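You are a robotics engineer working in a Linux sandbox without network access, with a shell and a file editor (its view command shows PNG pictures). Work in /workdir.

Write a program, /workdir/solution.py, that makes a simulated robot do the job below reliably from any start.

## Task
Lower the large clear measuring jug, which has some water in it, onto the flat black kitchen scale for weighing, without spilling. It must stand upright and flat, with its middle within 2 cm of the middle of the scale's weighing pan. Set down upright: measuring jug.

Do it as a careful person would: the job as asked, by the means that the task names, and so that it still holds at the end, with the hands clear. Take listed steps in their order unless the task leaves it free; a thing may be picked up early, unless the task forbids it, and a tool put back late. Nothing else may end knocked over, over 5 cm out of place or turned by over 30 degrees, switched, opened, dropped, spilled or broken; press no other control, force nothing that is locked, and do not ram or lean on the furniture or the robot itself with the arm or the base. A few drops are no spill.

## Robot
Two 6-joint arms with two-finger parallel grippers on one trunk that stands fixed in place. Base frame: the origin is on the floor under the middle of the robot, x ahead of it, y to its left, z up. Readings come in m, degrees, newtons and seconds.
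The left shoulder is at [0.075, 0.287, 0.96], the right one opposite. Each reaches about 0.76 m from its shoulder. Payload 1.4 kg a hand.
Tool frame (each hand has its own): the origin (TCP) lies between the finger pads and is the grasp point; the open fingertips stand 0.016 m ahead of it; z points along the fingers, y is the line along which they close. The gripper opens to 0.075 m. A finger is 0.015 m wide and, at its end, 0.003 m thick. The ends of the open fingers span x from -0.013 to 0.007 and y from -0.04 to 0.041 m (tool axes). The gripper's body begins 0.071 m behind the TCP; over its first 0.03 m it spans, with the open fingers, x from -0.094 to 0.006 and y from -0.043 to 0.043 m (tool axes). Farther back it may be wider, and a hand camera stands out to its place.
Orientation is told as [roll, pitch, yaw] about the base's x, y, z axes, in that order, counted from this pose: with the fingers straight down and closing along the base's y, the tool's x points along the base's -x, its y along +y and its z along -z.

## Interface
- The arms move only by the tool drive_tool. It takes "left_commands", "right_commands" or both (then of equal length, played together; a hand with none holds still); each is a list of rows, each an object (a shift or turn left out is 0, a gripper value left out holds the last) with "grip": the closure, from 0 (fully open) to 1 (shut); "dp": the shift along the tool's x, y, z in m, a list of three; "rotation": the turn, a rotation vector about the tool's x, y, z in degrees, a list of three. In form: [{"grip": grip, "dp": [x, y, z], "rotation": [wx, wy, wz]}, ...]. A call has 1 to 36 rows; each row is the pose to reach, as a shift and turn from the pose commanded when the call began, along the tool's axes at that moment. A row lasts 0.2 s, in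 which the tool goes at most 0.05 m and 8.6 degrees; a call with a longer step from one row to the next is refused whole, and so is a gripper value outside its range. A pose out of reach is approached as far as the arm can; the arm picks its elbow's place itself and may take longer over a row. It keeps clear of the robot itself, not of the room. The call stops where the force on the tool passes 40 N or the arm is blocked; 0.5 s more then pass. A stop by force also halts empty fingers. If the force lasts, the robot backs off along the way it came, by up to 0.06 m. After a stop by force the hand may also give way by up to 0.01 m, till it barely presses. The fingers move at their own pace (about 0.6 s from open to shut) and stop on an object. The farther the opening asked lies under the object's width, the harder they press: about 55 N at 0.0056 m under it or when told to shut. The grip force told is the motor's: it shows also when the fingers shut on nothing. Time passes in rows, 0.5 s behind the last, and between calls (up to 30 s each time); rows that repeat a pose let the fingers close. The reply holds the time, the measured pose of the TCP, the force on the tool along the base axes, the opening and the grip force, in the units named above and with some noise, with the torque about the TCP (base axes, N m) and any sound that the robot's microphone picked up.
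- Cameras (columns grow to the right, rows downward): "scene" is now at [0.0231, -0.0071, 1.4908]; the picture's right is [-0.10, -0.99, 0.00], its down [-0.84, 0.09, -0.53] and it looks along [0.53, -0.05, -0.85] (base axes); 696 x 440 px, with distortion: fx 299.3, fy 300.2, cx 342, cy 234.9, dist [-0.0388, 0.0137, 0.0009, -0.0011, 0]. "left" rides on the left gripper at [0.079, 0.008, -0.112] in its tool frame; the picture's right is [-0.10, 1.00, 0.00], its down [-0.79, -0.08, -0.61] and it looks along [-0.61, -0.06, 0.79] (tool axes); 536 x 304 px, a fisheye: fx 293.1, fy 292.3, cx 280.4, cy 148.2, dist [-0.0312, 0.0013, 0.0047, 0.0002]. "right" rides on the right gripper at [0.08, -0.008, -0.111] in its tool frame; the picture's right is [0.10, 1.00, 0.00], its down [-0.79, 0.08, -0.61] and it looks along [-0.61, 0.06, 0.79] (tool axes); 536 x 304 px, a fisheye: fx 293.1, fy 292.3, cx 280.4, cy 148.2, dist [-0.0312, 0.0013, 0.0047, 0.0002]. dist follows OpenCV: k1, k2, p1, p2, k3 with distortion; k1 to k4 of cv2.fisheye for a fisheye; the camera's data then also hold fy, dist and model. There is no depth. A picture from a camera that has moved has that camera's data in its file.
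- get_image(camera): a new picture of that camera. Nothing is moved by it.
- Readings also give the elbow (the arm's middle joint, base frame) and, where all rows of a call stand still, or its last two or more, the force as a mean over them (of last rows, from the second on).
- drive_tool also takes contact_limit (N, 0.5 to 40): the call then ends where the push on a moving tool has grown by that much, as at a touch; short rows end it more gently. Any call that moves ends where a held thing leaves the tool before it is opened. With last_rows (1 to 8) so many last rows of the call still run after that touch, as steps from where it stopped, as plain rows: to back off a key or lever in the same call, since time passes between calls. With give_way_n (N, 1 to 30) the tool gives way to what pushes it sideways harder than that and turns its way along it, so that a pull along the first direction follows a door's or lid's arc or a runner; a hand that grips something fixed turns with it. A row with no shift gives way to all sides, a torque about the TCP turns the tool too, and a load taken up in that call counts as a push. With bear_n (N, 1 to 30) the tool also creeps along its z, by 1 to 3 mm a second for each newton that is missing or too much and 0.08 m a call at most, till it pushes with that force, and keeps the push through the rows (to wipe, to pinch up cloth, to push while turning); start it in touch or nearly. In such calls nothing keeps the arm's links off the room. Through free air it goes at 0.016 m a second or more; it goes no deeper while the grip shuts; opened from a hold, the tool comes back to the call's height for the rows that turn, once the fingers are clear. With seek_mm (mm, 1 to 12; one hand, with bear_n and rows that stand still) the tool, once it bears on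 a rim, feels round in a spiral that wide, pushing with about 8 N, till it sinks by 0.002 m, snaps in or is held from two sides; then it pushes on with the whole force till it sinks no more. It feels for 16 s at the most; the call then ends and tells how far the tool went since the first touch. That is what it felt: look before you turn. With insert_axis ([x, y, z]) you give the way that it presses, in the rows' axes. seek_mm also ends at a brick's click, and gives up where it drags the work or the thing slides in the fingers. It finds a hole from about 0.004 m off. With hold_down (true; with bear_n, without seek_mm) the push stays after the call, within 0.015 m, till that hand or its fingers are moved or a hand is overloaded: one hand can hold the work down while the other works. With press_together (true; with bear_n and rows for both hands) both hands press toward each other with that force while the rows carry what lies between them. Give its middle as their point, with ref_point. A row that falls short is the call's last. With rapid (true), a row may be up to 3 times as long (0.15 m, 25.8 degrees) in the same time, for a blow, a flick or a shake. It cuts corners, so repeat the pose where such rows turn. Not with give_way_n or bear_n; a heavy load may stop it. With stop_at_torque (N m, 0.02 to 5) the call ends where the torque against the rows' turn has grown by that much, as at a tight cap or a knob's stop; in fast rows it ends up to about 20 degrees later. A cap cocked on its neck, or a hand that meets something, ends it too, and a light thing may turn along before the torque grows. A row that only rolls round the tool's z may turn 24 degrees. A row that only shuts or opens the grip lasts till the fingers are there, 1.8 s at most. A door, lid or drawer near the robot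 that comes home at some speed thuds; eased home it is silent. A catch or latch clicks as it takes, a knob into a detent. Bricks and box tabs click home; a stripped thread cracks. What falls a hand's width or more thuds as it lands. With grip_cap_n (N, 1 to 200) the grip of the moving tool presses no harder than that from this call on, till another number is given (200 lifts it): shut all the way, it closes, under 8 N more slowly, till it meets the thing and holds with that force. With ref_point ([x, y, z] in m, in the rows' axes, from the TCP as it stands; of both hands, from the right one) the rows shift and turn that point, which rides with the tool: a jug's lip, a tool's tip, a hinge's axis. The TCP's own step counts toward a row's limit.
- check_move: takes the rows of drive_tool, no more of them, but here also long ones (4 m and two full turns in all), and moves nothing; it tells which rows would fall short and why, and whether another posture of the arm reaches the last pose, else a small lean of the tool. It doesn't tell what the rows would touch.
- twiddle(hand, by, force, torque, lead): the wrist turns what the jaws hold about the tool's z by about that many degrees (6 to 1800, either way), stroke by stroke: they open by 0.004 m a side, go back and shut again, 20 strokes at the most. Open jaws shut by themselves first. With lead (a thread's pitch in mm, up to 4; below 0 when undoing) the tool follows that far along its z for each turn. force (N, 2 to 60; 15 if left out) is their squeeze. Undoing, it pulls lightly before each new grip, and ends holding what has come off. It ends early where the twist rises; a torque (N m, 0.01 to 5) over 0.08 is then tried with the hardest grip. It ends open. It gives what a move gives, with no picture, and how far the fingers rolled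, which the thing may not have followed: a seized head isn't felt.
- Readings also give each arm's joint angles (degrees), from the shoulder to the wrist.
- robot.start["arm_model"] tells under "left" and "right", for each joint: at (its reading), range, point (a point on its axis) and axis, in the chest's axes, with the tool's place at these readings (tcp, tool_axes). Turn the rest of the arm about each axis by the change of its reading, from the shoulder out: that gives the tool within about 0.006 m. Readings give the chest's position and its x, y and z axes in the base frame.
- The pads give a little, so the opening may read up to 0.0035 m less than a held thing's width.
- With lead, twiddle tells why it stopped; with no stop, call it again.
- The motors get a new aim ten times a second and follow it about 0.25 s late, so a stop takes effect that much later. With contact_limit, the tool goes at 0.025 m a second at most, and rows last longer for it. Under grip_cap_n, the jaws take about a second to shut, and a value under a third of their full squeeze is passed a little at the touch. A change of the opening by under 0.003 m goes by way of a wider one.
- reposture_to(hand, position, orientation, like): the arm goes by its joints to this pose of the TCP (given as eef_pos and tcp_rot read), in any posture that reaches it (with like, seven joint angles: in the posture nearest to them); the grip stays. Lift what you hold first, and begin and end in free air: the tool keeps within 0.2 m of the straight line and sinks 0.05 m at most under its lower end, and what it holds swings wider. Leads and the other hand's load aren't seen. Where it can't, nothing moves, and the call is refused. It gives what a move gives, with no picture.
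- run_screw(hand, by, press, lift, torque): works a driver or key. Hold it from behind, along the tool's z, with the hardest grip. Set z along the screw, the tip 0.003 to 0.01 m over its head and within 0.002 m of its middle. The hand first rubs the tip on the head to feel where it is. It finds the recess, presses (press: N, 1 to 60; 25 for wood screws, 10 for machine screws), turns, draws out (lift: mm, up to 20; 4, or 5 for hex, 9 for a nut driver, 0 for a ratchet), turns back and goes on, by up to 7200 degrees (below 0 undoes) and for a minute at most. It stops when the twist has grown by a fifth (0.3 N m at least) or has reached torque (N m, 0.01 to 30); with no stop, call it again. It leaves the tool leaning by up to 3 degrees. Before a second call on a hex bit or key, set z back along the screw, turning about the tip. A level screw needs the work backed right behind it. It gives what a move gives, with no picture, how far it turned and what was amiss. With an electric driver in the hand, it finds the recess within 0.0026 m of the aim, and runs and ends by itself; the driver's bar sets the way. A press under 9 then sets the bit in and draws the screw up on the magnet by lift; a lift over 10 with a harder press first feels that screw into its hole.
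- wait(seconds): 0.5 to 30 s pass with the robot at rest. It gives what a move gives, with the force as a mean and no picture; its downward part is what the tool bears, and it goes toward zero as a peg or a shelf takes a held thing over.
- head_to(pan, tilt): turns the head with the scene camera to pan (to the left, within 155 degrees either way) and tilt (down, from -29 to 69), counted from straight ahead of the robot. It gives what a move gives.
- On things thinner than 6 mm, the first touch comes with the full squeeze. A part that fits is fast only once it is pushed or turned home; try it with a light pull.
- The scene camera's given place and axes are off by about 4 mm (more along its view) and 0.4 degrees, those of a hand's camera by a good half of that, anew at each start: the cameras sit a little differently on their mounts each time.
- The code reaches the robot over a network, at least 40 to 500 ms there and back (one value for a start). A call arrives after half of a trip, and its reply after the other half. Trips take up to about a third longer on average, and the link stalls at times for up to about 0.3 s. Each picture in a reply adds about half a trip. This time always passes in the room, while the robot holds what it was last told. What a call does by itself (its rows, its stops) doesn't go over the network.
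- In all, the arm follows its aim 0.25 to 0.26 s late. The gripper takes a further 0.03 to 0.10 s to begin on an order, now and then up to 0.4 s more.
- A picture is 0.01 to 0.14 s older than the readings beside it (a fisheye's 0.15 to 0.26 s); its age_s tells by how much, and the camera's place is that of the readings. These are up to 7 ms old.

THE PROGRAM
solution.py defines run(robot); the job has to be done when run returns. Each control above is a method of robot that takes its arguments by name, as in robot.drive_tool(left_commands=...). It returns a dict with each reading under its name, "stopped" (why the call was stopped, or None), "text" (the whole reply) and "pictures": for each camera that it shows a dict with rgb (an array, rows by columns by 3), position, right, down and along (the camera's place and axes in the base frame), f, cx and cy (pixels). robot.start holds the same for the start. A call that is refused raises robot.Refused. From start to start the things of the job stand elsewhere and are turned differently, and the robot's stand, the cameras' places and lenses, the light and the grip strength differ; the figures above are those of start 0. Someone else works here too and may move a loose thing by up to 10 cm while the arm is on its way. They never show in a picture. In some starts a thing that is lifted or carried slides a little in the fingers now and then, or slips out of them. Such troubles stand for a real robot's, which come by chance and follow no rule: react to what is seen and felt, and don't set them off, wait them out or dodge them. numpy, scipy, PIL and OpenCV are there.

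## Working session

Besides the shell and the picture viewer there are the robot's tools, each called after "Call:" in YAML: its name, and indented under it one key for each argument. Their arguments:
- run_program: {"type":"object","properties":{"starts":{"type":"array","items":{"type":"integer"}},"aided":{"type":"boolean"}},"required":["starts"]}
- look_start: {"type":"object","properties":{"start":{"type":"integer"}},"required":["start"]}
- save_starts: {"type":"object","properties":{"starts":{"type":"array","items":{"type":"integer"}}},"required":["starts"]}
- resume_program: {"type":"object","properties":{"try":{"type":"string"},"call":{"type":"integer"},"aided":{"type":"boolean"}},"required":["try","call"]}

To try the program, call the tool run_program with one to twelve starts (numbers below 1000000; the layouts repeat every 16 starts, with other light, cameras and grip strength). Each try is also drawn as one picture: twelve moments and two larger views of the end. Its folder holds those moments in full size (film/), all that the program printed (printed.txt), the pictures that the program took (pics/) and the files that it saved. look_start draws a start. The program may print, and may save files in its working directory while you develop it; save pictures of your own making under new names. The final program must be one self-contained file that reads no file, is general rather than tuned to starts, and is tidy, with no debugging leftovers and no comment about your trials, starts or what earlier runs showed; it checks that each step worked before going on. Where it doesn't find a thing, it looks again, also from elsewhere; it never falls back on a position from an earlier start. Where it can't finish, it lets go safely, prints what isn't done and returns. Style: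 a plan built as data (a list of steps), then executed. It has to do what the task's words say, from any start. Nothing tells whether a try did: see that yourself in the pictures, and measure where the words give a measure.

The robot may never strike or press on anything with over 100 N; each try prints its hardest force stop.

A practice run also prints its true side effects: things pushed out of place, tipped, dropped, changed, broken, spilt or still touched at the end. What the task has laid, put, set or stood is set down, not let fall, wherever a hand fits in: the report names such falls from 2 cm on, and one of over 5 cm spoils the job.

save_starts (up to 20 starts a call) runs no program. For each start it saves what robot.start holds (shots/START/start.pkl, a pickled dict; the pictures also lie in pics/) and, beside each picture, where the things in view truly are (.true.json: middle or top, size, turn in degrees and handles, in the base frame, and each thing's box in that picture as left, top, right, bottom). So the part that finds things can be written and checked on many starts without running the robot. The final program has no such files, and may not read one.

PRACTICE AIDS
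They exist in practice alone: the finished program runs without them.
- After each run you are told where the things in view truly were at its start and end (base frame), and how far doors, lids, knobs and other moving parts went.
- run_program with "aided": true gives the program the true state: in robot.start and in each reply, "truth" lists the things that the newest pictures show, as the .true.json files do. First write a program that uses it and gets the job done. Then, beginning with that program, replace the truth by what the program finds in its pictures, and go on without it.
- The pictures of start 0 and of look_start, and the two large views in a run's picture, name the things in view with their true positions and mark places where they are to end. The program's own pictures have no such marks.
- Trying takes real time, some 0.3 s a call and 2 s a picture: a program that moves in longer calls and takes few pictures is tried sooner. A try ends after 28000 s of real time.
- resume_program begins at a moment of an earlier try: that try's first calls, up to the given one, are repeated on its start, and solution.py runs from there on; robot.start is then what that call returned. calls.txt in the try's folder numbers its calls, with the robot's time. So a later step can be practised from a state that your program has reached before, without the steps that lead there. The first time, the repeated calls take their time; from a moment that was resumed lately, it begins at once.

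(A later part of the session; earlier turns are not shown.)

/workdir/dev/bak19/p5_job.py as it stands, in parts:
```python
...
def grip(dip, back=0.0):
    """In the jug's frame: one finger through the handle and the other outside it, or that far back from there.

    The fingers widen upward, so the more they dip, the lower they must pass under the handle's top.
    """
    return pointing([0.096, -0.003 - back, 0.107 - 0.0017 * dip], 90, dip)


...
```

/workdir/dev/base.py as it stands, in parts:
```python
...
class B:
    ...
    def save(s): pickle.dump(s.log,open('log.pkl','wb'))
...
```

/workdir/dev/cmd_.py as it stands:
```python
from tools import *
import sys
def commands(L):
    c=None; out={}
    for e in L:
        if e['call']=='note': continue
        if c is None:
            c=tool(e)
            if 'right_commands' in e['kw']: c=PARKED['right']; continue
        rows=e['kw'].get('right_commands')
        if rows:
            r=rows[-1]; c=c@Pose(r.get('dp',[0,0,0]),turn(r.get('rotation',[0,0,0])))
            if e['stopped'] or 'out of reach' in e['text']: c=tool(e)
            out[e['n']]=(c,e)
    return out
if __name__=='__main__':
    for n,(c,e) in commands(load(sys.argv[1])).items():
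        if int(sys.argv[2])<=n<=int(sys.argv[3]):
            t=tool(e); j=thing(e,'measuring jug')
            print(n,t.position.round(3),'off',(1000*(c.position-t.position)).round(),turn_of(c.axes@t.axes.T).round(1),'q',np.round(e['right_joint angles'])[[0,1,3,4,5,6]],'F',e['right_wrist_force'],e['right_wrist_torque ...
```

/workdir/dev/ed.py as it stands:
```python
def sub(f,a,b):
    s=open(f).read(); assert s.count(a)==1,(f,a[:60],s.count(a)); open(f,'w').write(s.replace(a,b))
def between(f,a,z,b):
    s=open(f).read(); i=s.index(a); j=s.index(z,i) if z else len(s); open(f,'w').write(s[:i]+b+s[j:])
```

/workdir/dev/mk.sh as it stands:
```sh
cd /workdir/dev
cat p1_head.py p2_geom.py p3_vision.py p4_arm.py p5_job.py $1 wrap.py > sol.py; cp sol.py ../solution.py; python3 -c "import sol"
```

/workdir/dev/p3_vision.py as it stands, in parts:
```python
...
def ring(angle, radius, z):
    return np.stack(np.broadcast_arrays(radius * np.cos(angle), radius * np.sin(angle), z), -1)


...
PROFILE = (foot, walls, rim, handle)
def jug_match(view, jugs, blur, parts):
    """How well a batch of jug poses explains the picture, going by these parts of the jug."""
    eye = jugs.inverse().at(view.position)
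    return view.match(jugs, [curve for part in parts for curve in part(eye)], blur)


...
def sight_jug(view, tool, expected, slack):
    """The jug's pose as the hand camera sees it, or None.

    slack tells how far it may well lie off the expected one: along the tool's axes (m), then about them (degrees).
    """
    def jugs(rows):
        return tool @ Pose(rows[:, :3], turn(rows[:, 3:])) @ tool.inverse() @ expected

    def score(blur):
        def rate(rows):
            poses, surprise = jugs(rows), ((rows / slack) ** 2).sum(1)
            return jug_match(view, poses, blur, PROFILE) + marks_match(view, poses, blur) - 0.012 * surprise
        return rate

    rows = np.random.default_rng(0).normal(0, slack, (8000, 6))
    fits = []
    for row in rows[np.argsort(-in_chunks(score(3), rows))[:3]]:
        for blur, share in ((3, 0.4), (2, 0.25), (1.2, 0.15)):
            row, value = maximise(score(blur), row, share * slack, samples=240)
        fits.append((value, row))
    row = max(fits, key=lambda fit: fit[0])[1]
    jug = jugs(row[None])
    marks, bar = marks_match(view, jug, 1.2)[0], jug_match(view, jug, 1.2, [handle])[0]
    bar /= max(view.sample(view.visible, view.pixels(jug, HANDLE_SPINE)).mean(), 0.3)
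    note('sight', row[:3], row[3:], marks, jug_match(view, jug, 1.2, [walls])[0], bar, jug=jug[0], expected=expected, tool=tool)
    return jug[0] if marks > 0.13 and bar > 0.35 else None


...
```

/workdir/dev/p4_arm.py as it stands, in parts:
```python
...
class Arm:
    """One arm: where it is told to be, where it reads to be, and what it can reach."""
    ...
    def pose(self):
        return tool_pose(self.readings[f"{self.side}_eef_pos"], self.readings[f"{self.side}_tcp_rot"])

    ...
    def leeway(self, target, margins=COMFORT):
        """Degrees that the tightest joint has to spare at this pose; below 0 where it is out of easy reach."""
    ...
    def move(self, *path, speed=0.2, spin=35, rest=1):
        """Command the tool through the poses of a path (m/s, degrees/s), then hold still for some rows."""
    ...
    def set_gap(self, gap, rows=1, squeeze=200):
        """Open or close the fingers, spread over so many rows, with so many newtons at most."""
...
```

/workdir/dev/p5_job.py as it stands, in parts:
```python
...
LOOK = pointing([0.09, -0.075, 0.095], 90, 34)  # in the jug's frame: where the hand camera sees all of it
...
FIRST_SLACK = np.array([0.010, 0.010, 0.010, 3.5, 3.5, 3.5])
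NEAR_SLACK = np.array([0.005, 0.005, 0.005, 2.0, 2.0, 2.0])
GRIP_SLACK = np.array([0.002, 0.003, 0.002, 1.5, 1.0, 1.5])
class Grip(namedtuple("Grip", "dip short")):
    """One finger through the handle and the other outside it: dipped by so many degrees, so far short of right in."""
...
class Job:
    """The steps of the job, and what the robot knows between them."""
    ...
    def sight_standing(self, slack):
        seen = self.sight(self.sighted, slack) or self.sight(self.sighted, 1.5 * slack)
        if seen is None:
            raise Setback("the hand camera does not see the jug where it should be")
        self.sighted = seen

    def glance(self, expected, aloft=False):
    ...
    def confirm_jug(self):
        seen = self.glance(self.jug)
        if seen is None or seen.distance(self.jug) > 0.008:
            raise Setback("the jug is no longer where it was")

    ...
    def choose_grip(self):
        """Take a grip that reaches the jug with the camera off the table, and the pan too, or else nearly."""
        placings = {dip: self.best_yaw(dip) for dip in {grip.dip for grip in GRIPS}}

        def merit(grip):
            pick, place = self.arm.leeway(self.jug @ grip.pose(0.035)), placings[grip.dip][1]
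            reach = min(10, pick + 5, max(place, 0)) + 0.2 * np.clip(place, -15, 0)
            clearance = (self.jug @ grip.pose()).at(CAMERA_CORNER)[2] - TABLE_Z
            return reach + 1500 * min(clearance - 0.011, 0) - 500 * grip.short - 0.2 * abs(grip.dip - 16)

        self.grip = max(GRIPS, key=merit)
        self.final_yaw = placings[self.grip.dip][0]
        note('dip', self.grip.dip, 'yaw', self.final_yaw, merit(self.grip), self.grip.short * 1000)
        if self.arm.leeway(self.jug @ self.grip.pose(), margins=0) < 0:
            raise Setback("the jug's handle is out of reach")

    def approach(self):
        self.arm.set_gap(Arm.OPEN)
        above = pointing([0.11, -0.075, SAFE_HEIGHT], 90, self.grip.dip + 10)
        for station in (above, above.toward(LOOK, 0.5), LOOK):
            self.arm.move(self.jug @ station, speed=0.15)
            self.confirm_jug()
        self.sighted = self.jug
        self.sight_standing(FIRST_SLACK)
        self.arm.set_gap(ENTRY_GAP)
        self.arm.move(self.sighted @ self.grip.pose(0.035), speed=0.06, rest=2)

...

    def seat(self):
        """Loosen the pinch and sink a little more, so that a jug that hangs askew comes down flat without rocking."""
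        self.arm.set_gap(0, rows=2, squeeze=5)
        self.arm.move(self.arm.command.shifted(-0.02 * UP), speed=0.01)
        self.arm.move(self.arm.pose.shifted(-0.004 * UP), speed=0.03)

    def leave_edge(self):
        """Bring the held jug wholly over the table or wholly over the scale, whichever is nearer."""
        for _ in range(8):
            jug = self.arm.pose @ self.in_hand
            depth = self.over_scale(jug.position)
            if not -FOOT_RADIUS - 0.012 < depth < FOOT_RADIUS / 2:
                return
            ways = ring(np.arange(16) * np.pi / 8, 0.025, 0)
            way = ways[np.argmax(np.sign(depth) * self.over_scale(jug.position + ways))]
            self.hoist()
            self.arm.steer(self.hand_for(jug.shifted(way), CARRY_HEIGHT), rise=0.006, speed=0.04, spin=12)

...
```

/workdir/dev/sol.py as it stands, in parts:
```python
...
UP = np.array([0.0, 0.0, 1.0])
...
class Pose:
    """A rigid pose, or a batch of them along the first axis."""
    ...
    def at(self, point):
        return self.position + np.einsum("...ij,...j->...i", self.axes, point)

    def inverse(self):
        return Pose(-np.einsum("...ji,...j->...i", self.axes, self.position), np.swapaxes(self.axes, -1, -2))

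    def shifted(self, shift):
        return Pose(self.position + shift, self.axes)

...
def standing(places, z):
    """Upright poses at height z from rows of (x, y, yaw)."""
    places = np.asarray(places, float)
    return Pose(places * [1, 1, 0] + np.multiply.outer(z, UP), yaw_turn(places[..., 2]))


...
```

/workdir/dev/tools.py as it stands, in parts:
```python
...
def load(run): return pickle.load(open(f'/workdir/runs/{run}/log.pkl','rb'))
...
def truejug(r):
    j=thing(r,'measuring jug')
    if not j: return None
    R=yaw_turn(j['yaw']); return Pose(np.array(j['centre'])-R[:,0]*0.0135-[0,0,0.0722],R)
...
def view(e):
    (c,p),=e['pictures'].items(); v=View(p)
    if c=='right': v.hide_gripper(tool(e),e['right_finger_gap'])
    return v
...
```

```bash
cd /workdir/dev; nproc; cat > t35.py <<'E'
from tools import *
import os
from multiprocessing import Pool
cv2.setNumThreads(1)
def one(run):
    L=load(run); out=[]; rnd=np.random.default_rng(len(L)); k=0
    for i,e in enumerate(L):
        if e['call']=='note' and e['args'][0]=='sight':
            p=L[i-1]; v=view(p); J=Pose(*e['jug']); T=Pose(*e['tool']); k+=1
            kind=0 if k==1 else 2 if L[i+1].get('args',[''])[0]=='grip miss' else 1
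            slack=(FIRST_SLACK,NEAR_SLACK,GRIP_SLACK)[kind]
            for d in (0,0.015,0.03,0.05,0.08):
                a=rnd.uniform(0,7); N=[]
                sol.note=lambda *a,**k:N.append((a,k))
                sight_jug(v,T,J.shifted(ring(a,d,0)),slack*(1.5 if d else 1))
                a,kk=N[0]; h=np.array([0.096,0,0.08])
                out.append((kind,d,np.linalg.norm(kk['jug'].at(h)-J.at(h)),*a[3:6],jug_match(v,Pose(kk['jug'].position[None],kk['jug'].axes[None]),1.2,PROFILE)[0]))
    return out
runs=[r for r in sorted(os.listdir('../runs')) if r[:3] in ('019','021','022') and r!='019_start0']
with Pool(4) as P: R=np.array(sum(P.map(one,runs),[]))
np.save('neg.npy',R)
for kind in range(3):
    r=R[R[:,0]==kind]; g=r[r[:,1]==0]; b=r[r[:,2]>0.012]
    print(kind,len(g),len(b),'good min',g[:,3:].min(0),'bad max',b[:,3:].max(0),'bad 90',np.percentile(b[:,3:],90,axis=0))
    print(b[np.argsort(-(b[:,3]+0.2*b[:,5]))[:6]])
E
OMP_NUM_THREADS=1 timeout 550 python3 t35.py
```

```text
2
0 23 21 good min [0.1613 0.8666 0.6955 0.6437] bad max [0.1747 0.7873 1.2256 0.5308] bad 90 [0.0905 0.7646 0.8169 0.5075]
[[0.     0.08   0.0217 0.1747 0.2242 1.2256 0.4929]
 [0.     0.08   0.0413 0.1271 0.2488 0.7378 0.3602]
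 [0.     0.08   0.0838 0.0297 0.5955 0.9312 0.5308]
 [0.     0.08   0.0983 0.0777 0.2311 0.5729 0.3596]
 [0.     0.08   0.0991 0.0411 0.4899 0.7536 0.5075]
 [0.     0.08   0.077  0.007  0.7646 0.8169 0.5295]]
1 38 76 good min [0.2408 0.4357 0.5925 0.5299] bad max [0.2866 0.8716 1.3038 0.6006] bad 90 [0.1415 0.552  0.8182 0.3911]
[[ 1.      0.05    0.0241  0.2192  0.4278  1.1839  0.5089]
 [ 1.      0.05    0.0314  0.0709  0.1145  1.3038  0.3763]
 [ 1.      0.05    0.0242  0.2866  0.0749  0.1253  0.1233]
 [ 1.      0.05    0.0309  0.1056  0.4857  0.9873  0.6006]
 [ 1.      0.05    0.0316  0.092  -0.0474  1.0182  0.3226]
 [ 1.      0.05    0.0284  0.2642  0.0566  0.1263  0.0867]]
2 23 69 good min [0.2032 0.2714 0.6166 0.3595] bad max [0.2613 0.7862 1.7816 0.484 ] bad 90 [0.1913 0.4334 0.8062 0.3177]
[[ 2.      0.03    0.0288  0.1247  0.0234  1.7816  0.275 ]
 [ 2.      0.03    0.0159  0.1946  0.5198  1.106   0.484 ]
 [ 2.      0.03    0.0227  0.1163 -0.0256  1.4706  0.381 ]
 [ 2.      0.08    0.0876  0.2084 -0.022   0.7566  0.3538]
 [ 2.      0.03    0.028   0.2451  0.0683  0.3898  0.0625]
 [ 2.      0.03    0.0165  0.26   -0.0016  0.179   0.0611]]
```

```bash
cd /workdir/dev; python3 - <<'E'
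from ed import *
f='p5_job.py'
sub(f,"        self.sighted = seen\n","        self.confirm_jug()\n        self.sighted = seen\n")
sub(f,"""            self.arm.move(self.jug @ station, speed=0.15)
            self.confirm_jug()
""","""            self.confirm_jug()
            self.arm.move(self.jug @ station, speed=0.15)
""")
sub('p3_vision.py',"marks > 0.13 and","marks > 0.09 and")
E
sh mk.sh
```

```text
(no output)
```

Call:
run_program:
  starts: [0,28,31,32,33,34,35,36,38,39,40,42]
  aided: true

```text
start 0: the program ran to its end; ended at 182 s after 130 calls; force stops 0; side effects: none; picture: runs/025_start0/film.png
truly, at the start (base frame, m): measuring jug middle [0.472, -0.143, 0.852], turned -90.0 degrees; kitchen scale pan top [0.598, 0.13, 0.798], turned -90.0 degrees; kitchen scale tare button middle [0.494, 0.075, 0.799], slid to -0.0 (shut 0.0, open 0.002); kitchen scale middle [0.58, 0.13, 0.789], turned -90.0 degrees
truly, at the end (base frame, m): measuring jug middle [0.596, 0.118, 0.87], turned -69.0 degrees; kitchen scale pan top [0.598, 0.13, 0.798], turned -90.0 degrees
truly, parts that move: kitchen scale tare button slides from 0 (shut) to 2 (open) mm: -0 at the start, -0 to -0 on the way, -0 at the end; card front turns from 0 (shut) to 172 (open) degrees: -0 at the start, -0 to -0 on the way, -0 at the end; ribbon bow turns from -9 (shut) to 60 (open) degrees: -4.5 at the start, -4.5 to -4.5 on the way, -4.5 at the end; ribbon bow turns from -9 (shut) to 60 (open) degrees: -4.5 at the start, -4.5 to -4.5 on the way, -4.5 at the end; ribbon bow turns from -4 (shut) to 60 (open) degrees: 0 at the start, 0 to 0 on the way, 0 at the end; tweezer grip turns from 0 (shut) to 4 (open) degrees: -0 at the start, -0 to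 -0 on the way, -0 at the end; punch lever turns from 0 (shut) to 16 (open) degrees: -0 at the start, -0 to -0 on the way, -0 at the end; filming light switch slides from 0 (shut) to 10 (open) mm: -0 at the start, -0 to -0 on the way, -0 at the end
Could not check that the jug stands on the middle of the pan: the jug is not on the middle of the pan
Done: the jug stands on the middle of the scale's pan.

start 28: the program ran to its end; ended at 97 s after 70 calls; force stops 0; side effects: none; picture: runs/025_start28/film.png
truly, at the start (base frame, m): measuring jug middle [0.491, -0.103, 0.852], turned -90.0 degrees; kitchen scale pan top [0.598, 0.13, 0.798], turned -90.0 degrees; kitchen scale tare button middle [0.494, 0.075, 0.799], slid to -0.0 (shut 0.0, open 0.002); kitchen scale middle [0.58, 0.13, 0.789], turned -90.0 degrees; filming light switch middle [0.6, 0.331, 1.257], slid to -0.0 (shut 0.0, open 0.01)
truly, at the end (base frame, m): measuring jug middle [0.606, 0.126, 0.87], turned -76.0 degrees; kitchen scale pan top [0.598, 0.13, 0.798], turned -90.0 degrees
truly, parts that move: kitchen scale tare button slides from 0 (shut) to 2 (open) mm: -0 at the start, -0 to -0 on the way, -0 at the end; filming light switch slides from 0 (shut) to 10 (open) mm: -0 at the start, -0 to -0 on the way, -0 at the end; ribbon bow turns from -9 (shut) to 60 (open) degrees: -4.5 at the start, -4.5 to -4.5 on the way, -4.5 at the end; card front turns from 0 (shut) to 172 (open) degrees: -0 at the start, -0 to -0 on the way, -0 at the end; ribbon bow turns from -4 (shut) to 60 (open) degrees: 0 at the start, 0 to 0 on the way, 0 at the end; tweezer grip turns from 0 (shut) to 4 (open) degrees: -0 at the start, -0 to -0 on the way, -0 at the end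; punch lever turns from 0 (shut) to 16 (open) degrees: -0 at the start, -0 to -0 on the way, -0 at the end
Done: the jug stands on the middle of the scale's pan.

start 31: the program ran to its end; ended at 119 s after 72 calls; force stops 0; side effects: none; picture: runs/025_start31/film.png
truly, at the start (base frame, m): measuring jug middle [0.479, -0.156, 0.852], turned -90.0 degrees; kitchen scale pan top [0.648, 0.18, 0.798], turned -90.0 degrees; kitchen scale tare button middle [0.544, 0.125, 0.799], slid to -0.0 (shut 0.0, open 0.002); kitchen scale middle [0.63, 0.18, 0.789], turned -90.0 degrees
truly, at the end (base frame, m): measuring jug middle [0.647, 0.171, 0.87], turned -79.0 degrees; kitchen scale pan top [0.648, 0.18, 0.798], turned -90.0 degrees
truly, parts that move: kitchen scale tare button slides from 0 (shut) to 2 (open) mm: -0 at the start, -0 to -0 on the way, -0 at the end; card front turns from 0 (shut) to 172 (open) degrees: -0 at the start, -0 to -0 on the way, -0 at the end; ribbon bow turns from -4 (shut) to 60 (open) degrees: 0 at the start, 0 to 0 on the way, 0 at the end; ribbon bow turns from -9 (shut) to 60 (open) degrees: -4.5 at the start, -4.5 to -4.5 on the way, -4.5 at the end; tweezer grip turns from 0 (shut) to 4 (open) degrees: -0 at the start, -0 to -0 on the way, -0 at the end; ribbon bow turns from -9 (shut) to 60 (open) degrees: -4.5 at the start, -4.5 to -4.5 on the way, -4.5 at the end; ribbon bow turns from -4 (shut) to 60 (open) degrees: 0 at the start, 0 to 0 on the way, 0 at the end; punch lever turns from 0 (shut) to 16 (open) degrees: -0 at the start, -0 to -0 on the way, -0 at the end
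Done: the jug stands on the middle of the scale's pan.

start 32: the program ran to its end; ended at 90 s after 66 calls; force stops 0; side effects: none; picture: runs/025_start32/film.png
truly, at the start (base frame, m): measuring jug middle [0.472, -0.143, 0.852], turned -90.0 degrees; kitchen scale pan top [0.598, 0.13, 0.798], turned -90.0 degrees; kitchen scale tare button middle [0.494, 0.075, 0.799], slid to -0.0 (shut 0.0, open 0.002); kitchen scale middle [0.58, 0.13, 0.789], turned -90.0 degrees; filming light switch middle [0.6, 0.331, 1.257], slid to -0.0 (shut 0.0, open 0.01)
truly, at the end (base frame, m): measuring jug middle [0.605, 0.121, 0.87], turned -77.0 degrees; kitchen scale pan top [0.598, 0.13, 0.798], turned -90.0 degrees
truly, parts that move: kitchen scale tare button slides from 0 (shut) to 2 (open) mm: -0 at the start, -0 to -0 on the way, -0 at the end; filming light switch slides from 0 (shut) to 10 (open) mm: -0 at the start, -0 to -0 on the way, -0 at the end; card front turns from 0 (shut) to 172 (open) degrees: -0 at the start, -0 to -0 on the way, -0 at the end; ribbon bow turns from -9 (shut) to 60 (open) degrees: -4.5 at the start, -4.5 to -4.5 on the way, -4.5 at the end; ribbon bow turns from -4 (shut) to 60 (open) degrees: 0 at the start, 0 to 0 on the way, 0 at the end; tweezer grip turns from 0 (shut) to 4 (open) degrees: -0 at the start, -0 to -0 on the way, -0 at the end; punch lever turns from 0 (shut) to 16 (open) degrees: -0 at the start, -0 to -0 on the way, -0 at the end
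Done: the jug stands on the middle of the scale's pan.

start 33: the program ran to its end; ended at 97 s after 64 calls; force stops 0; side effects: none; picture: runs/025_start33/film.png
truly, at the start (base frame, m): measuring jug middle [0.474, -0.085, 0.852], turned -90.0 degrees; kitchen scale pan top [0.598, 0.13, 0.798], turned -90.0 degrees; kitchen scale tare button middle [0.494, 0.075, 0.799], slid to -0.0 (shut 0.0, open 0.002); kitchen scale middle [0.58, 0.13, 0.789], turned -90.0 degrees; filming light switch middle [0.6, 0.331, 1.257], slid to -0.0 (shut 0.0, open 0.01)
truly, at the end (base frame, m): measuring jug middle [0.603, 0.124, 0.87], turned -79.0 degrees; kitchen scale pan top [0.598, 0.13, 0.798], turned -90.0 degrees
truly, parts that move: kitchen scale tare button slides from 0 (shut) to 2 (open) mm: -0 at the start, -0 to -0 on the way, -0 at the end; filming light switch slides from 0 (shut) to 10 (open) mm: -0 at the start, -0 to -0 on the way, -0 at the end; ribbon bow turns from -9 (shut) to 60 (open) degrees: -4.5 at the start, -4.5 to -4.5 on the way, -4.5 at the end; card front turns from 0 (shut) to 172 (open) degrees: -0 at the start, -0 to -0 on the way, -0 at the end; ribbon bow turns from -4 (shut) to 60 (open) degrees: 0 at the start, 0 to 0 on the way, 0 at the end; ribbon bow turns from -9 (shut) to 60 (open) degrees: -4.5 at the start, -4.5 to -4.5 on the way, -4.5 at the end; tweezer grip turns from 0 (shut) to 4 (open) degrees: -0 at the start, -0 to -0 on the way, -0 at the end; punch lever turns from 0 (shut) to 16 (open) degrees: -0 at the start, -0 to -0 on the way, -0 at the end
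Done: the jug stands on the middle of the scale's pan.

start 34: the program ran to its end; ended at 106 s after 66 calls; force stops 0; side effects: none; picture: runs/025_start34/film.png
truly, at the start (base frame, m): measuring jug middle [0.573, -0.074, 0.852], turned -90.0 degrees; kitchen scale pan top [0.648, 0.13, 0.798], turned -90.0 degrees; kitchen scale tare button middle [0.544, 0.075, 0.799], slid to -0.0 (shut 0.0, open 0.002); kitchen scale middle [0.63, 0.13, 0.789], turned -90.0 degrees
truly, at the end (base frame, m): measuring jug middle [0.649, 0.125, 0.87], turned -79.0 degrees; kitchen scale pan top [0.648, 0.13, 0.798], turned -90.0 degrees
truly, parts that move: kitchen scale tare button slides from 0 (shut) to 2 (open) mm: -0 at the start, -0 to -0 on the way, -0 at the end; ribbon bow turns from -9 (shut) to 60 (open) degrees: -4.5 at the start, -4.5 to -4.5 on the way, -4.5 at the end; card front turns from 0 (shut) to 172 (open) degrees: -0 at the start, -0 to -0 on the way, -0 at the end; ribbon bow turns from -4 (shut) to 60 (open) degrees: 0 at the start, 0 to 0 on the way, 0 at the end; tweezer grip turns from 0 (shut) to 4 (open) degrees: -0 at the start, -0 to -0 on the way, -0 at the end; punch lever turns from 0 (shut) to 16 (open) degrees: -0 at the start, -0 to -0 on the way, -0 at the end
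Done: the jug stands on the middle of the scale's pan.

start 35: the program ran to its end; ended at 143 s after 92 calls; force stops 0; side effects: none; picture: runs/025_start35/film.png
truly, at the start (base frame, m): measuring jug middle [0.439, -0.133, 0.852], turned -90.0 degrees; kitchen scale pan top [0.598, 0.13, 0.798], turned -90.0 degrees; kitchen scale tare button middle [0.494, 0.075, 0.799], slid to -0.0 (shut 0.0, open 0.002); kitchen scale middle [0.58, 0.13, 0.789], turned -90.0 degrees; filming light switch middle [0.6, 0.331, 1.257], slid to -0.0 (shut 0.0, open 0.01)
truly, at the end (base frame, m): measuring jug middle [0.604, 0.126, 0.87], turned -81.0 degrees; kitchen scale pan top [0.598, 0.13, 0.798], turned -90.0 degrees
truly, parts that move: kitchen scale tare button slides from 0 (shut) to 2 (open) mm: -0 at the start, -0 to -0 on the way, -0 at the end; filming light switch slides from 0 (shut) to 10 (open) mm: -0 at the start, -0 to -0 on the way, -0 at the end; card front turns from 0 (shut) to 172 (open) degrees: -0 at the start, -0 to -0 on the way, -0 at the end; ribbon bow turns from -9 (shut) to 60 (open) degrees: -4.5 at the start, -4.5 to -4.5 on the way, -4.5 at the end; ribbon bow turns from -4 (shut) to 60 (open) degrees: 0 at the start, 0 to 0 on the way, 0 at the end; tweezer grip turns from 0 (shut) to 4 (open) degrees: -0 at the start, -0 to -0 on the way, -0 at the end; punch lever turns from 0 (shut) to 16 (open) degrees: -0 at the start, -0 to -0 on the way, -0 at the end
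Could not put a finger through the handle: the jug is no longer where it was
Done: the jug stands on the middle of the scale's pan.

start 36: the program ran to its end; ended at 99 s after 68 calls; force stops 0; side effects: none; picture: runs/025_start36/film.png
truly, at the start (base frame, m): measuring jug middle [0.653, -0.098, 0.852], turned -90.0 degrees; kitchen scale pan top [0.698, 0.13, 0.798], turned -90.0 degrees; kitchen scale tare button middle [0.594, 0.075, 0.799], slid to -0.0 (shut 0.0, open 0.002); kitchen scale middle [0.68, 0.13, 0.789], turned -90.0 degrees
truly, at the end (base frame, m): measuring jug middle [0.7, 0.119, 0.87], turned -80.0 degrees; kitchen scale pan top [0.698, 0.13, 0.798], turned -90.0 degrees
truly, parts that move: kitchen scale tare button slides from 0 (shut) to 2 (open) mm: -0 at the start, -0 to -0 on the way, -0 at the end; ribbon bow turns from -9 (shut) to 60 (open) degrees: -4.5 at the start, -4.5 to -4.5 on the way, -4.5 at the end; card front turns from 0 (shut) to 172 (open) degrees: -0 at the start, -0 to -0 on the way, -0 at the end; ribbon bow turns from -4 (shut) to 60 (open) degrees: 0 at the start, 0 to 0 on the way, 0 at the end; tweezer grip turns from 0 (shut) to 4 (open) degrees: -0 at the start, -0 to -0 on the way, -0 at the end; punch lever turns from 0 (shut) to 16 (open) degrees: -0 at the start, -0 to -0 on the way, -0 at the end
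Done: the jug stands on the middle of the scale's pan.

start 38: the program ran to its end; ended at 102 s after 67 calls; force stops 0; side effects: none; picture: runs/025_start38/film.png
truly, at the start (base frame, m): measuring jug middle [0.584, -0.03, 0.852], turned -90.0 degrees; kitchen scale pan top [0.648, 0.18, 0.798], turned -90.0 degrees; kitchen scale tare button middle [0.544, 0.125, 0.799], slid to -0.0 (shut 0.0, open 0.002); kitchen scale middle [0.63, 0.18, 0.789], turned -90.0 degrees
truly, at the end (base frame, m): measuring jug middle [0.645, 0.166, 0.87], turned -71.0 degrees; kitchen scale pan top [0.648, 0.18, 0.798], turned -90.0 degrees
truly, parts that move: kitchen scale tare button slides from 0 (shut) to 2 (open) mm: -0 at the start, -0 to -0 on the way, -0 at the end; ribbon bow turns from -9 (shut) to 60 (open) degrees: -4.5 at the start, -4.5 to -4.5 on the way, -4.5 at the end; card front turns from 0 (shut) to 172 (open) degrees: -0 at the start, -0 to -0 on the way, -0 at the end; ribbon bow turns from -4 (shut) to 60 (open) degrees: 0 at the start, 0 to 0 on the way, 0 at the end; tweezer grip turns from 0 (shut) to 4 (open) degrees: -0 at the start, -0 to -0 on the way, -0 at the end; punch lever turns from 0 (shut) to 16 (open) degrees: -0 at the start, -0 to -0 on the way, -0 at the end
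Done: the jug stands on the middle of the scale's pan.

start 39: the program ran to its end; ended at 87 s after 69 calls; force stops 0; side effects: none; picture: runs/025_start39/film.png
truly, at the start (base frame, m): measuring jug middle [0.536, -0.226, 0.852], turned -90.0 degrees; kitchen scale pan top [0.648, 0.13, 0.798], turned -90.0 degrees; kitchen scale tare button middle [0.544, 0.075, 0.799], slid to -0.0 (shut 0.0, open 0.002); kitchen scale middle [0.63, 0.13, 0.789], turned -90.0 degrees
truly, at the end (base frame, m): measuring jug middle [0.657, 0.124, 0.87], turned -72.0 degrees; kitchen scale pan top [0.648, 0.13, 0.798], turned -90.0 degrees
truly, parts that move: kitchen scale tare button slides from 0 (shut) to 2 (open) mm: -0 at the start, -0 to -0 on the way, -0 at the end; card front turns from 0 (shut) to 172 (open) degrees: -0 at the start, -0 to -0 on the way, -0 at the end; tweezer grip turns from 0 (shut) to 4 (open) degrees: -0 at the start, -0 to -0 on the way, -0 at the end; ribbon bow turns from -4 (shut) to 60 (open) degrees: 0 at the start, 0 to 0 on the way, 0 at the end; ribbon bow turns from -9 (shut) to 60 (open) degrees: -4.5 at the start, -4.5 to -4.5 on the way, -4.5 at the end; ribbon bow turns from -4 (shut) to 60 (open) degrees: 0 at the start, 0 to 0 on the way, 0 at the end; punch lever turns from 0 (shut) to 16 (open) degrees: -0 at the start, -0 to -0 on the way, -0 at the end
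Done: the jug stands on the middle of the scale's pan.

start 40: the program ran to its end; ended at 91 s after 69 calls; force stops 0; side effects: none; picture: runs/025_start40/film.png
truly, at the start (base frame, m): measuring jug middle [0.528, -0.2, 0.852], turned -90.0 degrees; kitchen scale pan top [0.648, 0.13, 0.798], turned -90.0 degrees; kitchen scale tare button middle [0.544, 0.075, 0.799], slid to -0.0 (shut 0.0, open 0.002); kitchen scale middle [0.63, 0.13, 0.789], turned -90.0 degrees
truly, at the end (base frame, m): measuring jug middle [0.654, 0.126, 0.87], turned -79.0 degrees; kitchen scale pan top [0.648, 0.13, 0.798], turned -90.0 degrees
truly, parts that move: kitchen scale tare button slides from 0 (shut) to 2 (open) mm: -0 at the start, -0 to -0 on the way, -0 at the end; card front turns from 0 (shut) to 172 (open) degrees: -0 at the start, -0 to -0 on the way, -0 at the end; ribbon bow turns from -4 (shut) to 60 (open) degrees: 0 at the start, 0 to 0 on the way, 0 at the end; ribbon bow turns from -9 (shut) to 60 (open) degrees: -4.5 at the start, -4.5 to -4.5 on the way, -4.5 at the end; tweezer grip turns from 0 (shut) to 4 (open) degrees: -0 at the start, -0 to -0 on the way, -0 at the end; punch lever turns from 0 (shut) to 16 (open) degrees: -0 at the start, -0 to -0 on the way, -0 at the end
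Done: the jug stands on the middle of the scale's pan.

start 42: the program ran to its end; ended at 111 s after 69 calls; force stops 0; side effects: none; picture: runs/025_start42/film.png
truly, at the start (base frame, m): measuring jug middle [0.431, -0.264, 0.852], turned -90.0 degrees; kitchen scale pan top [0.598, 0.13, 0.798], turned -90.0 degrees; kitchen scale tare button middle [0.494, 0.075, 0.799], slid to -0.0 (shut 0.0, open 0.002); kitchen scale middle [0.58, 0.13, 0.789], turned -90.0 degrees; wax pick middle [0.737, -0.187, 0.79], turned 99.0 degrees
truly, at the end (base frame, m): measuring jug middle [0.602, 0.124, 0.87], turned -73.0 degrees; kitchen scale pan top [0.598, 0.13, 0.798], turned -90.0 degrees; filming light switch middle [0.6, 0.331, 1.257], slid to -0.0 (shut 0.0, open 0.01)
truly, parts that move: kitchen scale tare button slides from 0 (shut) to 2 (open) mm: -0 at the start, -0 to -0 on the way, -0 at the end; filming light switch slides from 0 (shut) to 10 (open) mm: -0 at the start, -0 to -0 on the way, -0 at the end; card front turns from 0 (shut) to 172 (open) degrees: -0 at the start, -0 to -0 on the way, -0 at the end; tweezer grip turns from 0 (shut) to 4 (open) degrees: -0 at the start, -0 to -0 on the way, -0 at the end; ribbon bow turns from -4 (shut) to 60 (open) degrees: 0 at the start, 0 to 0 on the way, 0 at the end; ribbon bow turns from -9 (shut) to 60 (open) degrees: -4.5 at the start, -4.5 to -4.5 on the way, -4.5 at the end; punch lever turns from 0 (shut) to 16 (open) degrees: -0 at the start, -0 to -0 on the way, -0 at the end
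Done: the jug stands on the middle of the scale's pan.
```

```bash
cd /workdir/dev; python3 sm.py 025
```

```text
025_start0 dip [19, 16] miss -4 -6 worst 12 | pan moved 0 0 zmax 38 tilt 18 | seen 8 12 lead 61 | q scale 1.99 jug 1.04 1.08 fol 0.77 marks 0.15 hdl 1.23 gm ['-0 -0 -2', '3 -0 -0']
025_start28 dip [19] miss 6 3 worst 10 | pan moved 0 0 zmax 39 tilt 3 | seen 12 9 lead 55 | q scale 1.68 jug 1.07 1.26 fol 0.98 marks 0.24 hdl 1.17 gm ['0 -1 -0']
025_start31 dip [16] miss -2 -2 worst 9 | pan moved 0 0 zmax 42 tilt 3 | seen 8 8 lead 60 | q scale 1.74 jug 1.15 1.22 fol 0.84 marks 0.30 hdl 1.34 gm ['-2 1 0']
025_start32 dip [19] miss 5 -2 worst 11 | pan moved 0 0 zmax 43 tilt 4 | seen 6 11 lead 55 | q scale 1.78 jug 1.07 1.19 fol 0.87 marks 0.27 hdl 1.17 gm ['-0 -1 -3']
025_start33 dip [19] miss 4 1 worst 8 | pan moved 0 0 zmax 38 tilt 3 | seen 9 7 lead 55 | q scale 1.76 jug 1.20 1.25 fol 1.01 marks 0.24 hdl 1.26 gm ['-3 -1 1']
025_start34 dip [16] miss -0 2 worst 8 | pan moved 0 0 zmax 37 tilt 3 | seen 8 5 lead 57 | q scale 1.72 jug 1.15 1.23 fol 1.01 marks 0.21 hdl 1.12 gm ['1 -0 0']
025_start35 dip [28, 22] miss 5 3 worst 10 | pan moved 0 0 zmax 39 tilt 4 | seen 12 9 lead 55 | q scale 1.61 jug 1.07 1.22 fol 0.88 marks 0.17 hdl 0.83 gm ['1 1 1']
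025_start36 dip [10] miss 1 -4 worst 11 | pan moved 0 0 zmax 39 tilt 2 | seen 4 10 lead 61 | q scale 1.88 jug 1.14 1.30 fol 0.94 marks 0.18 hdl 1.16 gm ['2 1 1']
025_start38 dip [10] miss -5 -8 worst 14 | pan moved 0 0 zmax 40 tilt 4 | seen 8 14 lead 60 | q scale 1.64 jug 1.16 1.21 fol 0.84 marks 0.18 hdl 1.09 gm ['-0 1 -1']
025_start39 dip [19] miss 7 0 worst 11 | pan moved 0 0 zmax 36 tilt 7 | seen 11 12 lead 57 | q scale 1.83 jug 1.14 1.41 fol 0.98 marks 0.27 hdl 1.14 gm ['-2 -0 1']
025_start40 dip [19] miss 5 3 worst 10 | pan moved 0 0 zmax 37 tilt 3 | seen 10 6 lead 57 | q scale 1.87 jug 1.11 1.19 fol 1.02 marks 0.27 hdl 1.32 gm ['0 1 -2']
025_start42 dip [31] miss 2 0 worst 7 | pan moved 0 0 zmax 37 tilt 6 | seen 9 5 lead 51 | q scale 1.80 jug 1.11 1.17 fol 0.81 marks 0.23 hdl 1.36 gm ['0 -0 1']
```

```bash
cd /workdir/dev; python3 tr.py 025_start35 5 30 | cut -c1-140; echo; python3 tr.py 025_start0 40 72 | cut -c1-140; echo; python3 tr.py 025_start38 46 66 | cut -c1-140 | grep -v follow
```

```text
5 340 -450 1029 d56 |off 0 0 1 , 0 -1 0 |g 75.1 |jug 439 -133 852 -90 0 
  # follow 0 0 0 1.68
7 366 -224 978 d38 |off 0 -1 -3 , 0 0 -1 |g 75.1 |jug 439 -133 852 -90 0 
  # follow 0 1 0 1.43
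9 366 -215 928 d36 |off 0 0 -3 , 0 0 0 |g 75.1 |jug 439 -133 852 -90 0 
  # follow 1 1 0 1.26
11 368 -204 878 d34 |off -2 0 -3 , 0 0 0 |g 75.1 |jug 439 -133 852 -90 0 
  # sight -1 2 -1 -2 2 3 0.28440753 1.31 1.3
  # follow 1 1 0 1.26
14 367 -205 877 d34 |off -1 0 -2 , 0 0 0 |g 30.9 |jug 439 -133 852 -90 0 
15 401 -208 842 d30 |off 1 1 -1 , 0 0 0 |g 30.9 |jug 439 -133 852 -90 0 
  # == put a finger through the handle
  # sight 0 -2 0 0 -1 0 0.29805112 0.76 1.65
  # follow 1 1 0 1.42
  # entry miss -2 -5 1
18 422 -210 835 d29 |off 4 1 1 , 0 0 0 |g 30.9 |jug 439 -133 852 -90 0 
19 438 -211 836 d28 |off 3 2 0 , 0 0 1 |g 30.6 |jug 447 -132 852 -83 0 
20 439 -211 836 d28 |off 0 2 -2 , 0 0 1 |g 30.6 |jug 448 -132 852 -82 0 
21 439 -210 836 d28 |off -2 2 -4 , 0 1 1 |g 30.6 |jug 448 -132 852 -82 0 
  # sight -2 2 3 1 0 1 0.16522595 0.53 0.83
  # follow 8 3 0 1.31
  # == clear the head camera's view
24 406 -210 843 d28 |off -2 0 0 , 0 0 0 |g 30.9 |jug 448 -132 852 -82 0 
25 373 -213 859 d37 |off 1 2 4 , 0 0 0 |g 30.9 |jug 448 -132 852 -82 0 
26 368 -246 970 d39 |off 1 0 5 , 0 0 0 |g 30.9 |jug 448 -132 852 -82 0 
27 338 -449 1028 d55 |off 2 -1 2 , 0 0 1 |g 30.9 |jug 448 -132 852 -82 0 
  # == find the scale and the jug
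  # find_jug [  0.449  -0.115 -82.726] 1.6 1.71
  # misses [0.294 0.305]
  # == choose the grip
  # dip 22.0 yaw -82.73 8.8 0.0
  # == bring the hand up to the handle
30 339 -449 1028 d55 |off 1 -1 1 , 0 0 0 |g 75.1 |jug 448 -132 852 -82 0 

40 510 -180 893 d22 |off 19 11 37 , 5 -7 0 |g 9.6 |jug 496 -102 871 -87 18 
  # follow -11 -4 -23 1.13
  # held 488 -93 801 tilt 1.3 err -7 -3 3
42 533 -138 896 d22 |off 18 13 39 , 6 -7 0 |g 9.6 |jug 518 -60 875 -85 17 
  # follow -11 -4 -25 1.2
  # held 509 -50 804 tilt 0.8 err -8 -3 1
44 533 -140 895 d22 |off 19 13 49 , 6 -8 0 |g 9.6 |jug 517 -59 874 -85 18 
45 538 -135 907 d21 |off 15 9 44 , 5 -7 0 |g 9.6 |jug 521 -54 888 -85 16 
  # follow -11 -1 -25 1.24
  # held 514 -43 817 tilt 1.2 err -7 -4 1
47 560 -92 911 d21 |off 17 14 42 , 6 -7 0 |g 9.6 |jug 541 -14 890 -83 17 
  # follow -11 -1 -25 0.91
  # held 533 -2 819 tilt 0.3 err -7 -1 1
49 583 -47 908 d22 |off 17 14 44 , 6 -7 0 |g 9.6 |jug 562 31 885 -81 17 
  # follow -11 -1 -26 1.04
  # held 553 42 815 tilt 0.5 err -7 -2 2
51 607 -1 906 d22 |off 15 14 48 , 7 -6 0 |g 9.6 |jug 584 77 883 -80 17 
  # follow -12 -1 -28 0.77
  # held 574 88 811 tilt 0.6 err -8 -2 0
53 630 44 904 d21 |off 13 15 47 , 7 -6 0 |g 9.6 |jug 606 122 882 -78 17 
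  # follow -12 -3 -28 0.85
  # held 596 131 810 tilt 0.4 err -8 -4 0
  # == lower the jug onto the pan
55 632 45 904 d21 |off 12 14 40 , 7 -5 0 |g 9.6 |jug 608 124 882 -79 17 
56 633 45 903 d21 |off 11 12 33 , 6 -5 0 |g 9.6 |jug 608 124 881 -79 16 
57 633 46 902 d20 |off 9 10 26 , 5 -4 0 |g 9.6 |jug 609 125 881 -78 16 
58 633 46 902 d20 |off 7 8 18 , 4 -3 0 |g 9.6 |jug 609 125 881 -78 16 
59 634 46 901 d20 |off 1 2 1 , 1 0 0 |g 9.6 |jug 609 125 881 -78 16 
60 634 45 901 d20 |off 0 0 -3 , 0 0 0 |g 9.6 |jug 609 125 881 -78 16 
  # == seat the jug flat
61 634 45 901 d20 |off 0 1 -3 , 0 0 0 |g 9.9 |jug 608 125 881 -77 15 
62 636 46 894 d19 |off -3 0 -16 , -1 1 0 |g 10.1 |jug 608 124 877 -72 9 
63 636 46 895 d18 |off 0 0 -4 , 0 0 0 |g 10.1 |jug 608 124 877 -72 8 
  # == let go of the handle
64 637 45 895 d18 |off -1 0 -5 , 0 0 0 |g 15.9 |jug 616 126 870 -42 0 
65 637 45 895 d18 |off -1 1 -5 , 0 0 0 |g 31.0 |jug 616 126 870 -42 0 
66 603 37 891 d19 |off 0 1 11 , 1 -1 0 |g 31.0 |jug 616 126 870 -42 0 
67 575 29 915 d26 |off -2 2 8 , 0 0 0 |g 31.0 |jug 616 126 870 -42 0 
  # == take the hands clear
68 538 -41 971 d30 |off 0 0 4 , 0 0 0 |g 31.0 |jug 616 126 870 -42 0 
69 339 -450 1027 d55 |off 1 0 3 , 0 0 0 |g 31.0 |jug 616 126 870 -42 0 
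  # == check that the jug stands on the middle of the pan
  # find_jug [  0.606   0.134 -43.161] 1.04 1.13
  # misses 10 17
  # == clear the head camera's view
  # == find the scale and the jug

46 642 25 920 d10 |off 10 13 55 , 8 -7 0 |g 9.7 |jug 623 101 891 -77 4 
  # held 633 119 812 tilt 0.7 err 11 5 -7
48 660 75 922 d10 |off 8 10 56 , 8 -7 0 |g 9.7 |jug 638 151 892 -75 3 
  # held 647 170 814 tilt 0.2 err 11 5 -5
50 667 92 916 d10 |off 7 12 58 , 8 -7 0 |g 9.7 |jug 644 167 886 -74 3 
  # held 653 186 809 tilt 0.3 err 11 5 -5
  # == lower the jug onto the pan
52 666 92 908 d10 |off 8 12 58 , 8 -7 0 |g 9.7 |jug 644 167 878 -74 4 
53 666 92 905 d11 |off 6 9 45 , 7 -6 0 |g 9.7 |jug 643 167 874 -74 4 
54 666 91 904 d11 |off 4 7 30 , 4 -4 0 |g 9.7 |jug 643 167 874 -74 4 
55 666 91 902 d10 |off 2 3 15 , 2 -1 0 |g 9.7 |jug 643 167 874 -74 3 
56 666 90 902 d10 |off 0 1 -2 , 0 0 0 |g 9.7 |jug 643 167 874 -74 3 
  # == seat the jug flat
57 666 90 902 d10 |off 0 1 -2 , 0 0 0 |g 9.7 |jug 643 167 874 -74 3 
58 668 91 898 d9 |off -2 0 -18 , -1 1 0 |g 10.1 |jug 644 167 872 -72 1 
59 668 91 898 d9 |off 0 1 -4 , 0 0 0 |g 10.1 |jug 644 166 871 -72 1 
  # == let go of the handle
60 668 90 898 d9 |off 0 1 -4 , 0 0 1 |g 16.4 |jug 645 166 870 -71 0 
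61 668 90 898 d9 |off 0 1 -4 , 0 0 1 |g 31.2 |jug 645 166 870 -71 0 
62 635 81 892 d10 |off -1 3 13 , 1 -1 0 |g 31.2 |jug 645 166 870 -71 0 
63 607 76 918 d17 |off -3 2 7 , 0 0 0 |g 31.2 |jug 645 166 870 -71 0 
  # == take the hands clear
64 568 1 973 d22 |off -4 -2 2 , 0 1 0 |g 31.2 |jug 645 166 870 -71 0 
65 338 -451 1028 d55 |off 2 1 2 , 0 0 0 |g 31.2 |jug 645 166 870 -71 0 
  # == check that the jug stands on the middle of the pan
```

```bash
cd /workdir/dev; cat > t36.py <<'E'
from tools import *
import os,sys
R=[]
for run in sorted(os.listdir('../runs')):
    if run[:3] not in sys.argv[1:] or run=='019_start0': continue
    L=load(run); tj=None
    for e in L:
        tj=truejug(e) or tj
        if e['call']=='note':
            a=e['args']
            if a[0]=='dip': d=a[1]; j0=tj
            if a[0]=='grip miss': R.append((int(d),run,*np.round(1000*(j0.inverse()@tj).at(np.array([0.096,0,0]))[:2]-[96,0]).astype(int)))
print([r for r in sorted(R) if r[0]>=22 or abs(r[3])>1].__repr__().replace('np.int64',''))
class Rb: start=pickle.load(open('../shots/10/start.pkl','rb'))
a=Arm(Rb,'right'); print(a.model['range'])
for x,y in ((.431,-.25),(.439,-.12),(.472,-.13),(.40,-.2),(.37,-.2),(.35,-.12)):
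    print(x,y,[(d,round(a.leeway(standing([x,y,-90],.78)@Grip(d,0).pose(0.035))),round(a.leeway(standing([x,y,-90],.78)@Grip(d,0).pose(0.035),margins=0))) for d in range(16,32,3)], round(a.leeway(standing([x,y,-90],.78)@LOOK,margins=0)))
E
python3 t36.py 019 021 022 025
```

```text
[(19, '025_start28', (0), (2)), (22, '025_start35', (0), (0)), (28, '019_start3', (0), (8)), (28, '022_start19', (0), (0)), (31, '021_start0', (3), (12)), (31, '022_start10', (1), (7)), (31, '022_start26', (0), (15)), (31, '025_start42', (1), (10))]
[[-148.  173.]
 [ -88.  118.]
 [   0.    0.]
 [   2.  175.]
 [ -88.   88.]
 [   2.  178.]
 [-118.  118.]]
0.431 -0.25 [(16, -7, 4), (19, -5, 5), (22, -3, 7), (25, -1, 9), (28, 1, 11), (31, 2, 12)] 12
0.439 -0.12 [(16, -3, 8), (19, 0, 10), (22, 2, 12), (25, 3, 13), (28, 5, 15), (31, 7, 17)] 17
0.472 -0.13 [(16, -2, 15), (19, 4, 16), (22, 8, 18), (25, 10, 20), (28, 11, 21), (31, 13, 23)] 22
0.4 -0.2 [(16, -90, -90), (19, -90, -90), (22, -90, -90), (25, -9, 1), (28, -7, 3), (31, -6, 4)] 6
0.37 -0.2 [(16, -90, -90), (19, -90, -90), (22, -90, -90), (25, -90, -90), (28, -90, -90), (31, -90, -90)] 2
0.35 -0.12 [(16, -90, -90), (19, -90, -90), (22, -90, -90), (25, -90, -90), (28, -90, -90), (31, -90, -90)] 6
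```

```bash
cd /workdir/dev; python3 - <<'E'
from ed import *
f='p5_job.py'
sub(f,"""            return reach + 1500 * min(clearance - 0.011, 0) - 500 * grip.short - 0.2 * abs(grip.dip - 16)
""","""            steepness = 0.2 * abs(grip.dip - 16) + max(grip.dip - 23 - 600 * grip.short, 0)
            return reach + 1500 * min(clearance - 0.011, 0) - 500 * grip.short - steepness
""")
sub(f,'''        """Take a grip that reaches the jug with the camera off the table, and the pan too, or else nearly."""
''','''        """Take a grip that reaches the jug with the camera off the table, and the pan too, or else nearly.

        Shallow grips hold less well, and in steep ones the fingers' roots brush the handle's top.
        """
''')
between(f,"    def seat(self):","    def leave_edge",'''    def seat(self):
        """Loosen the pinch and sink while the jug yields, so that one that hangs askew comes down without rocking."""
        self.arm.set_gap(0, rows=2, squeeze=5)
        sink = 0.022
        for _ in range(8):
            height = self.arm.pose.position[2]
            self.arm.move(self.arm.command.shifted(-sink * UP), speed=0.012)
            sink = height - self.arm.pose.position[2]
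            if sink < 0.0015:
                break
        self.arm.move(self.arm.pose.shifted(-0.004 * UP), speed=0.03)

''')
E
cat > x_moved.py <<'E'

_choose, _lift = Job.choose_grip, Job.lift
def _c(self):
    if not hasattr(self, 'faked'):
        self.faked = 0; self.rnd = np.random.default_rng(int(self.jug.position[0] * 1e6))
        self.jug = self.jug.shifted(ring(self.rnd.uniform(-1.5, 1.5), 0.07, 0))
    _choose(self)
def _l(self):
    _lift(self)
    if not self.faked:
        self.faked = 1; self.scale = self.scale.shifted(ring(self.rnd.uniform(0, 7), 0.08, 0))
PLAN = [s._replace(action={_choose: _c, _lift: _l}.get(s.action, s.action)) for s in PLAN]
E
sh mk.sh x_moved.py
```

```text
(no output)
```

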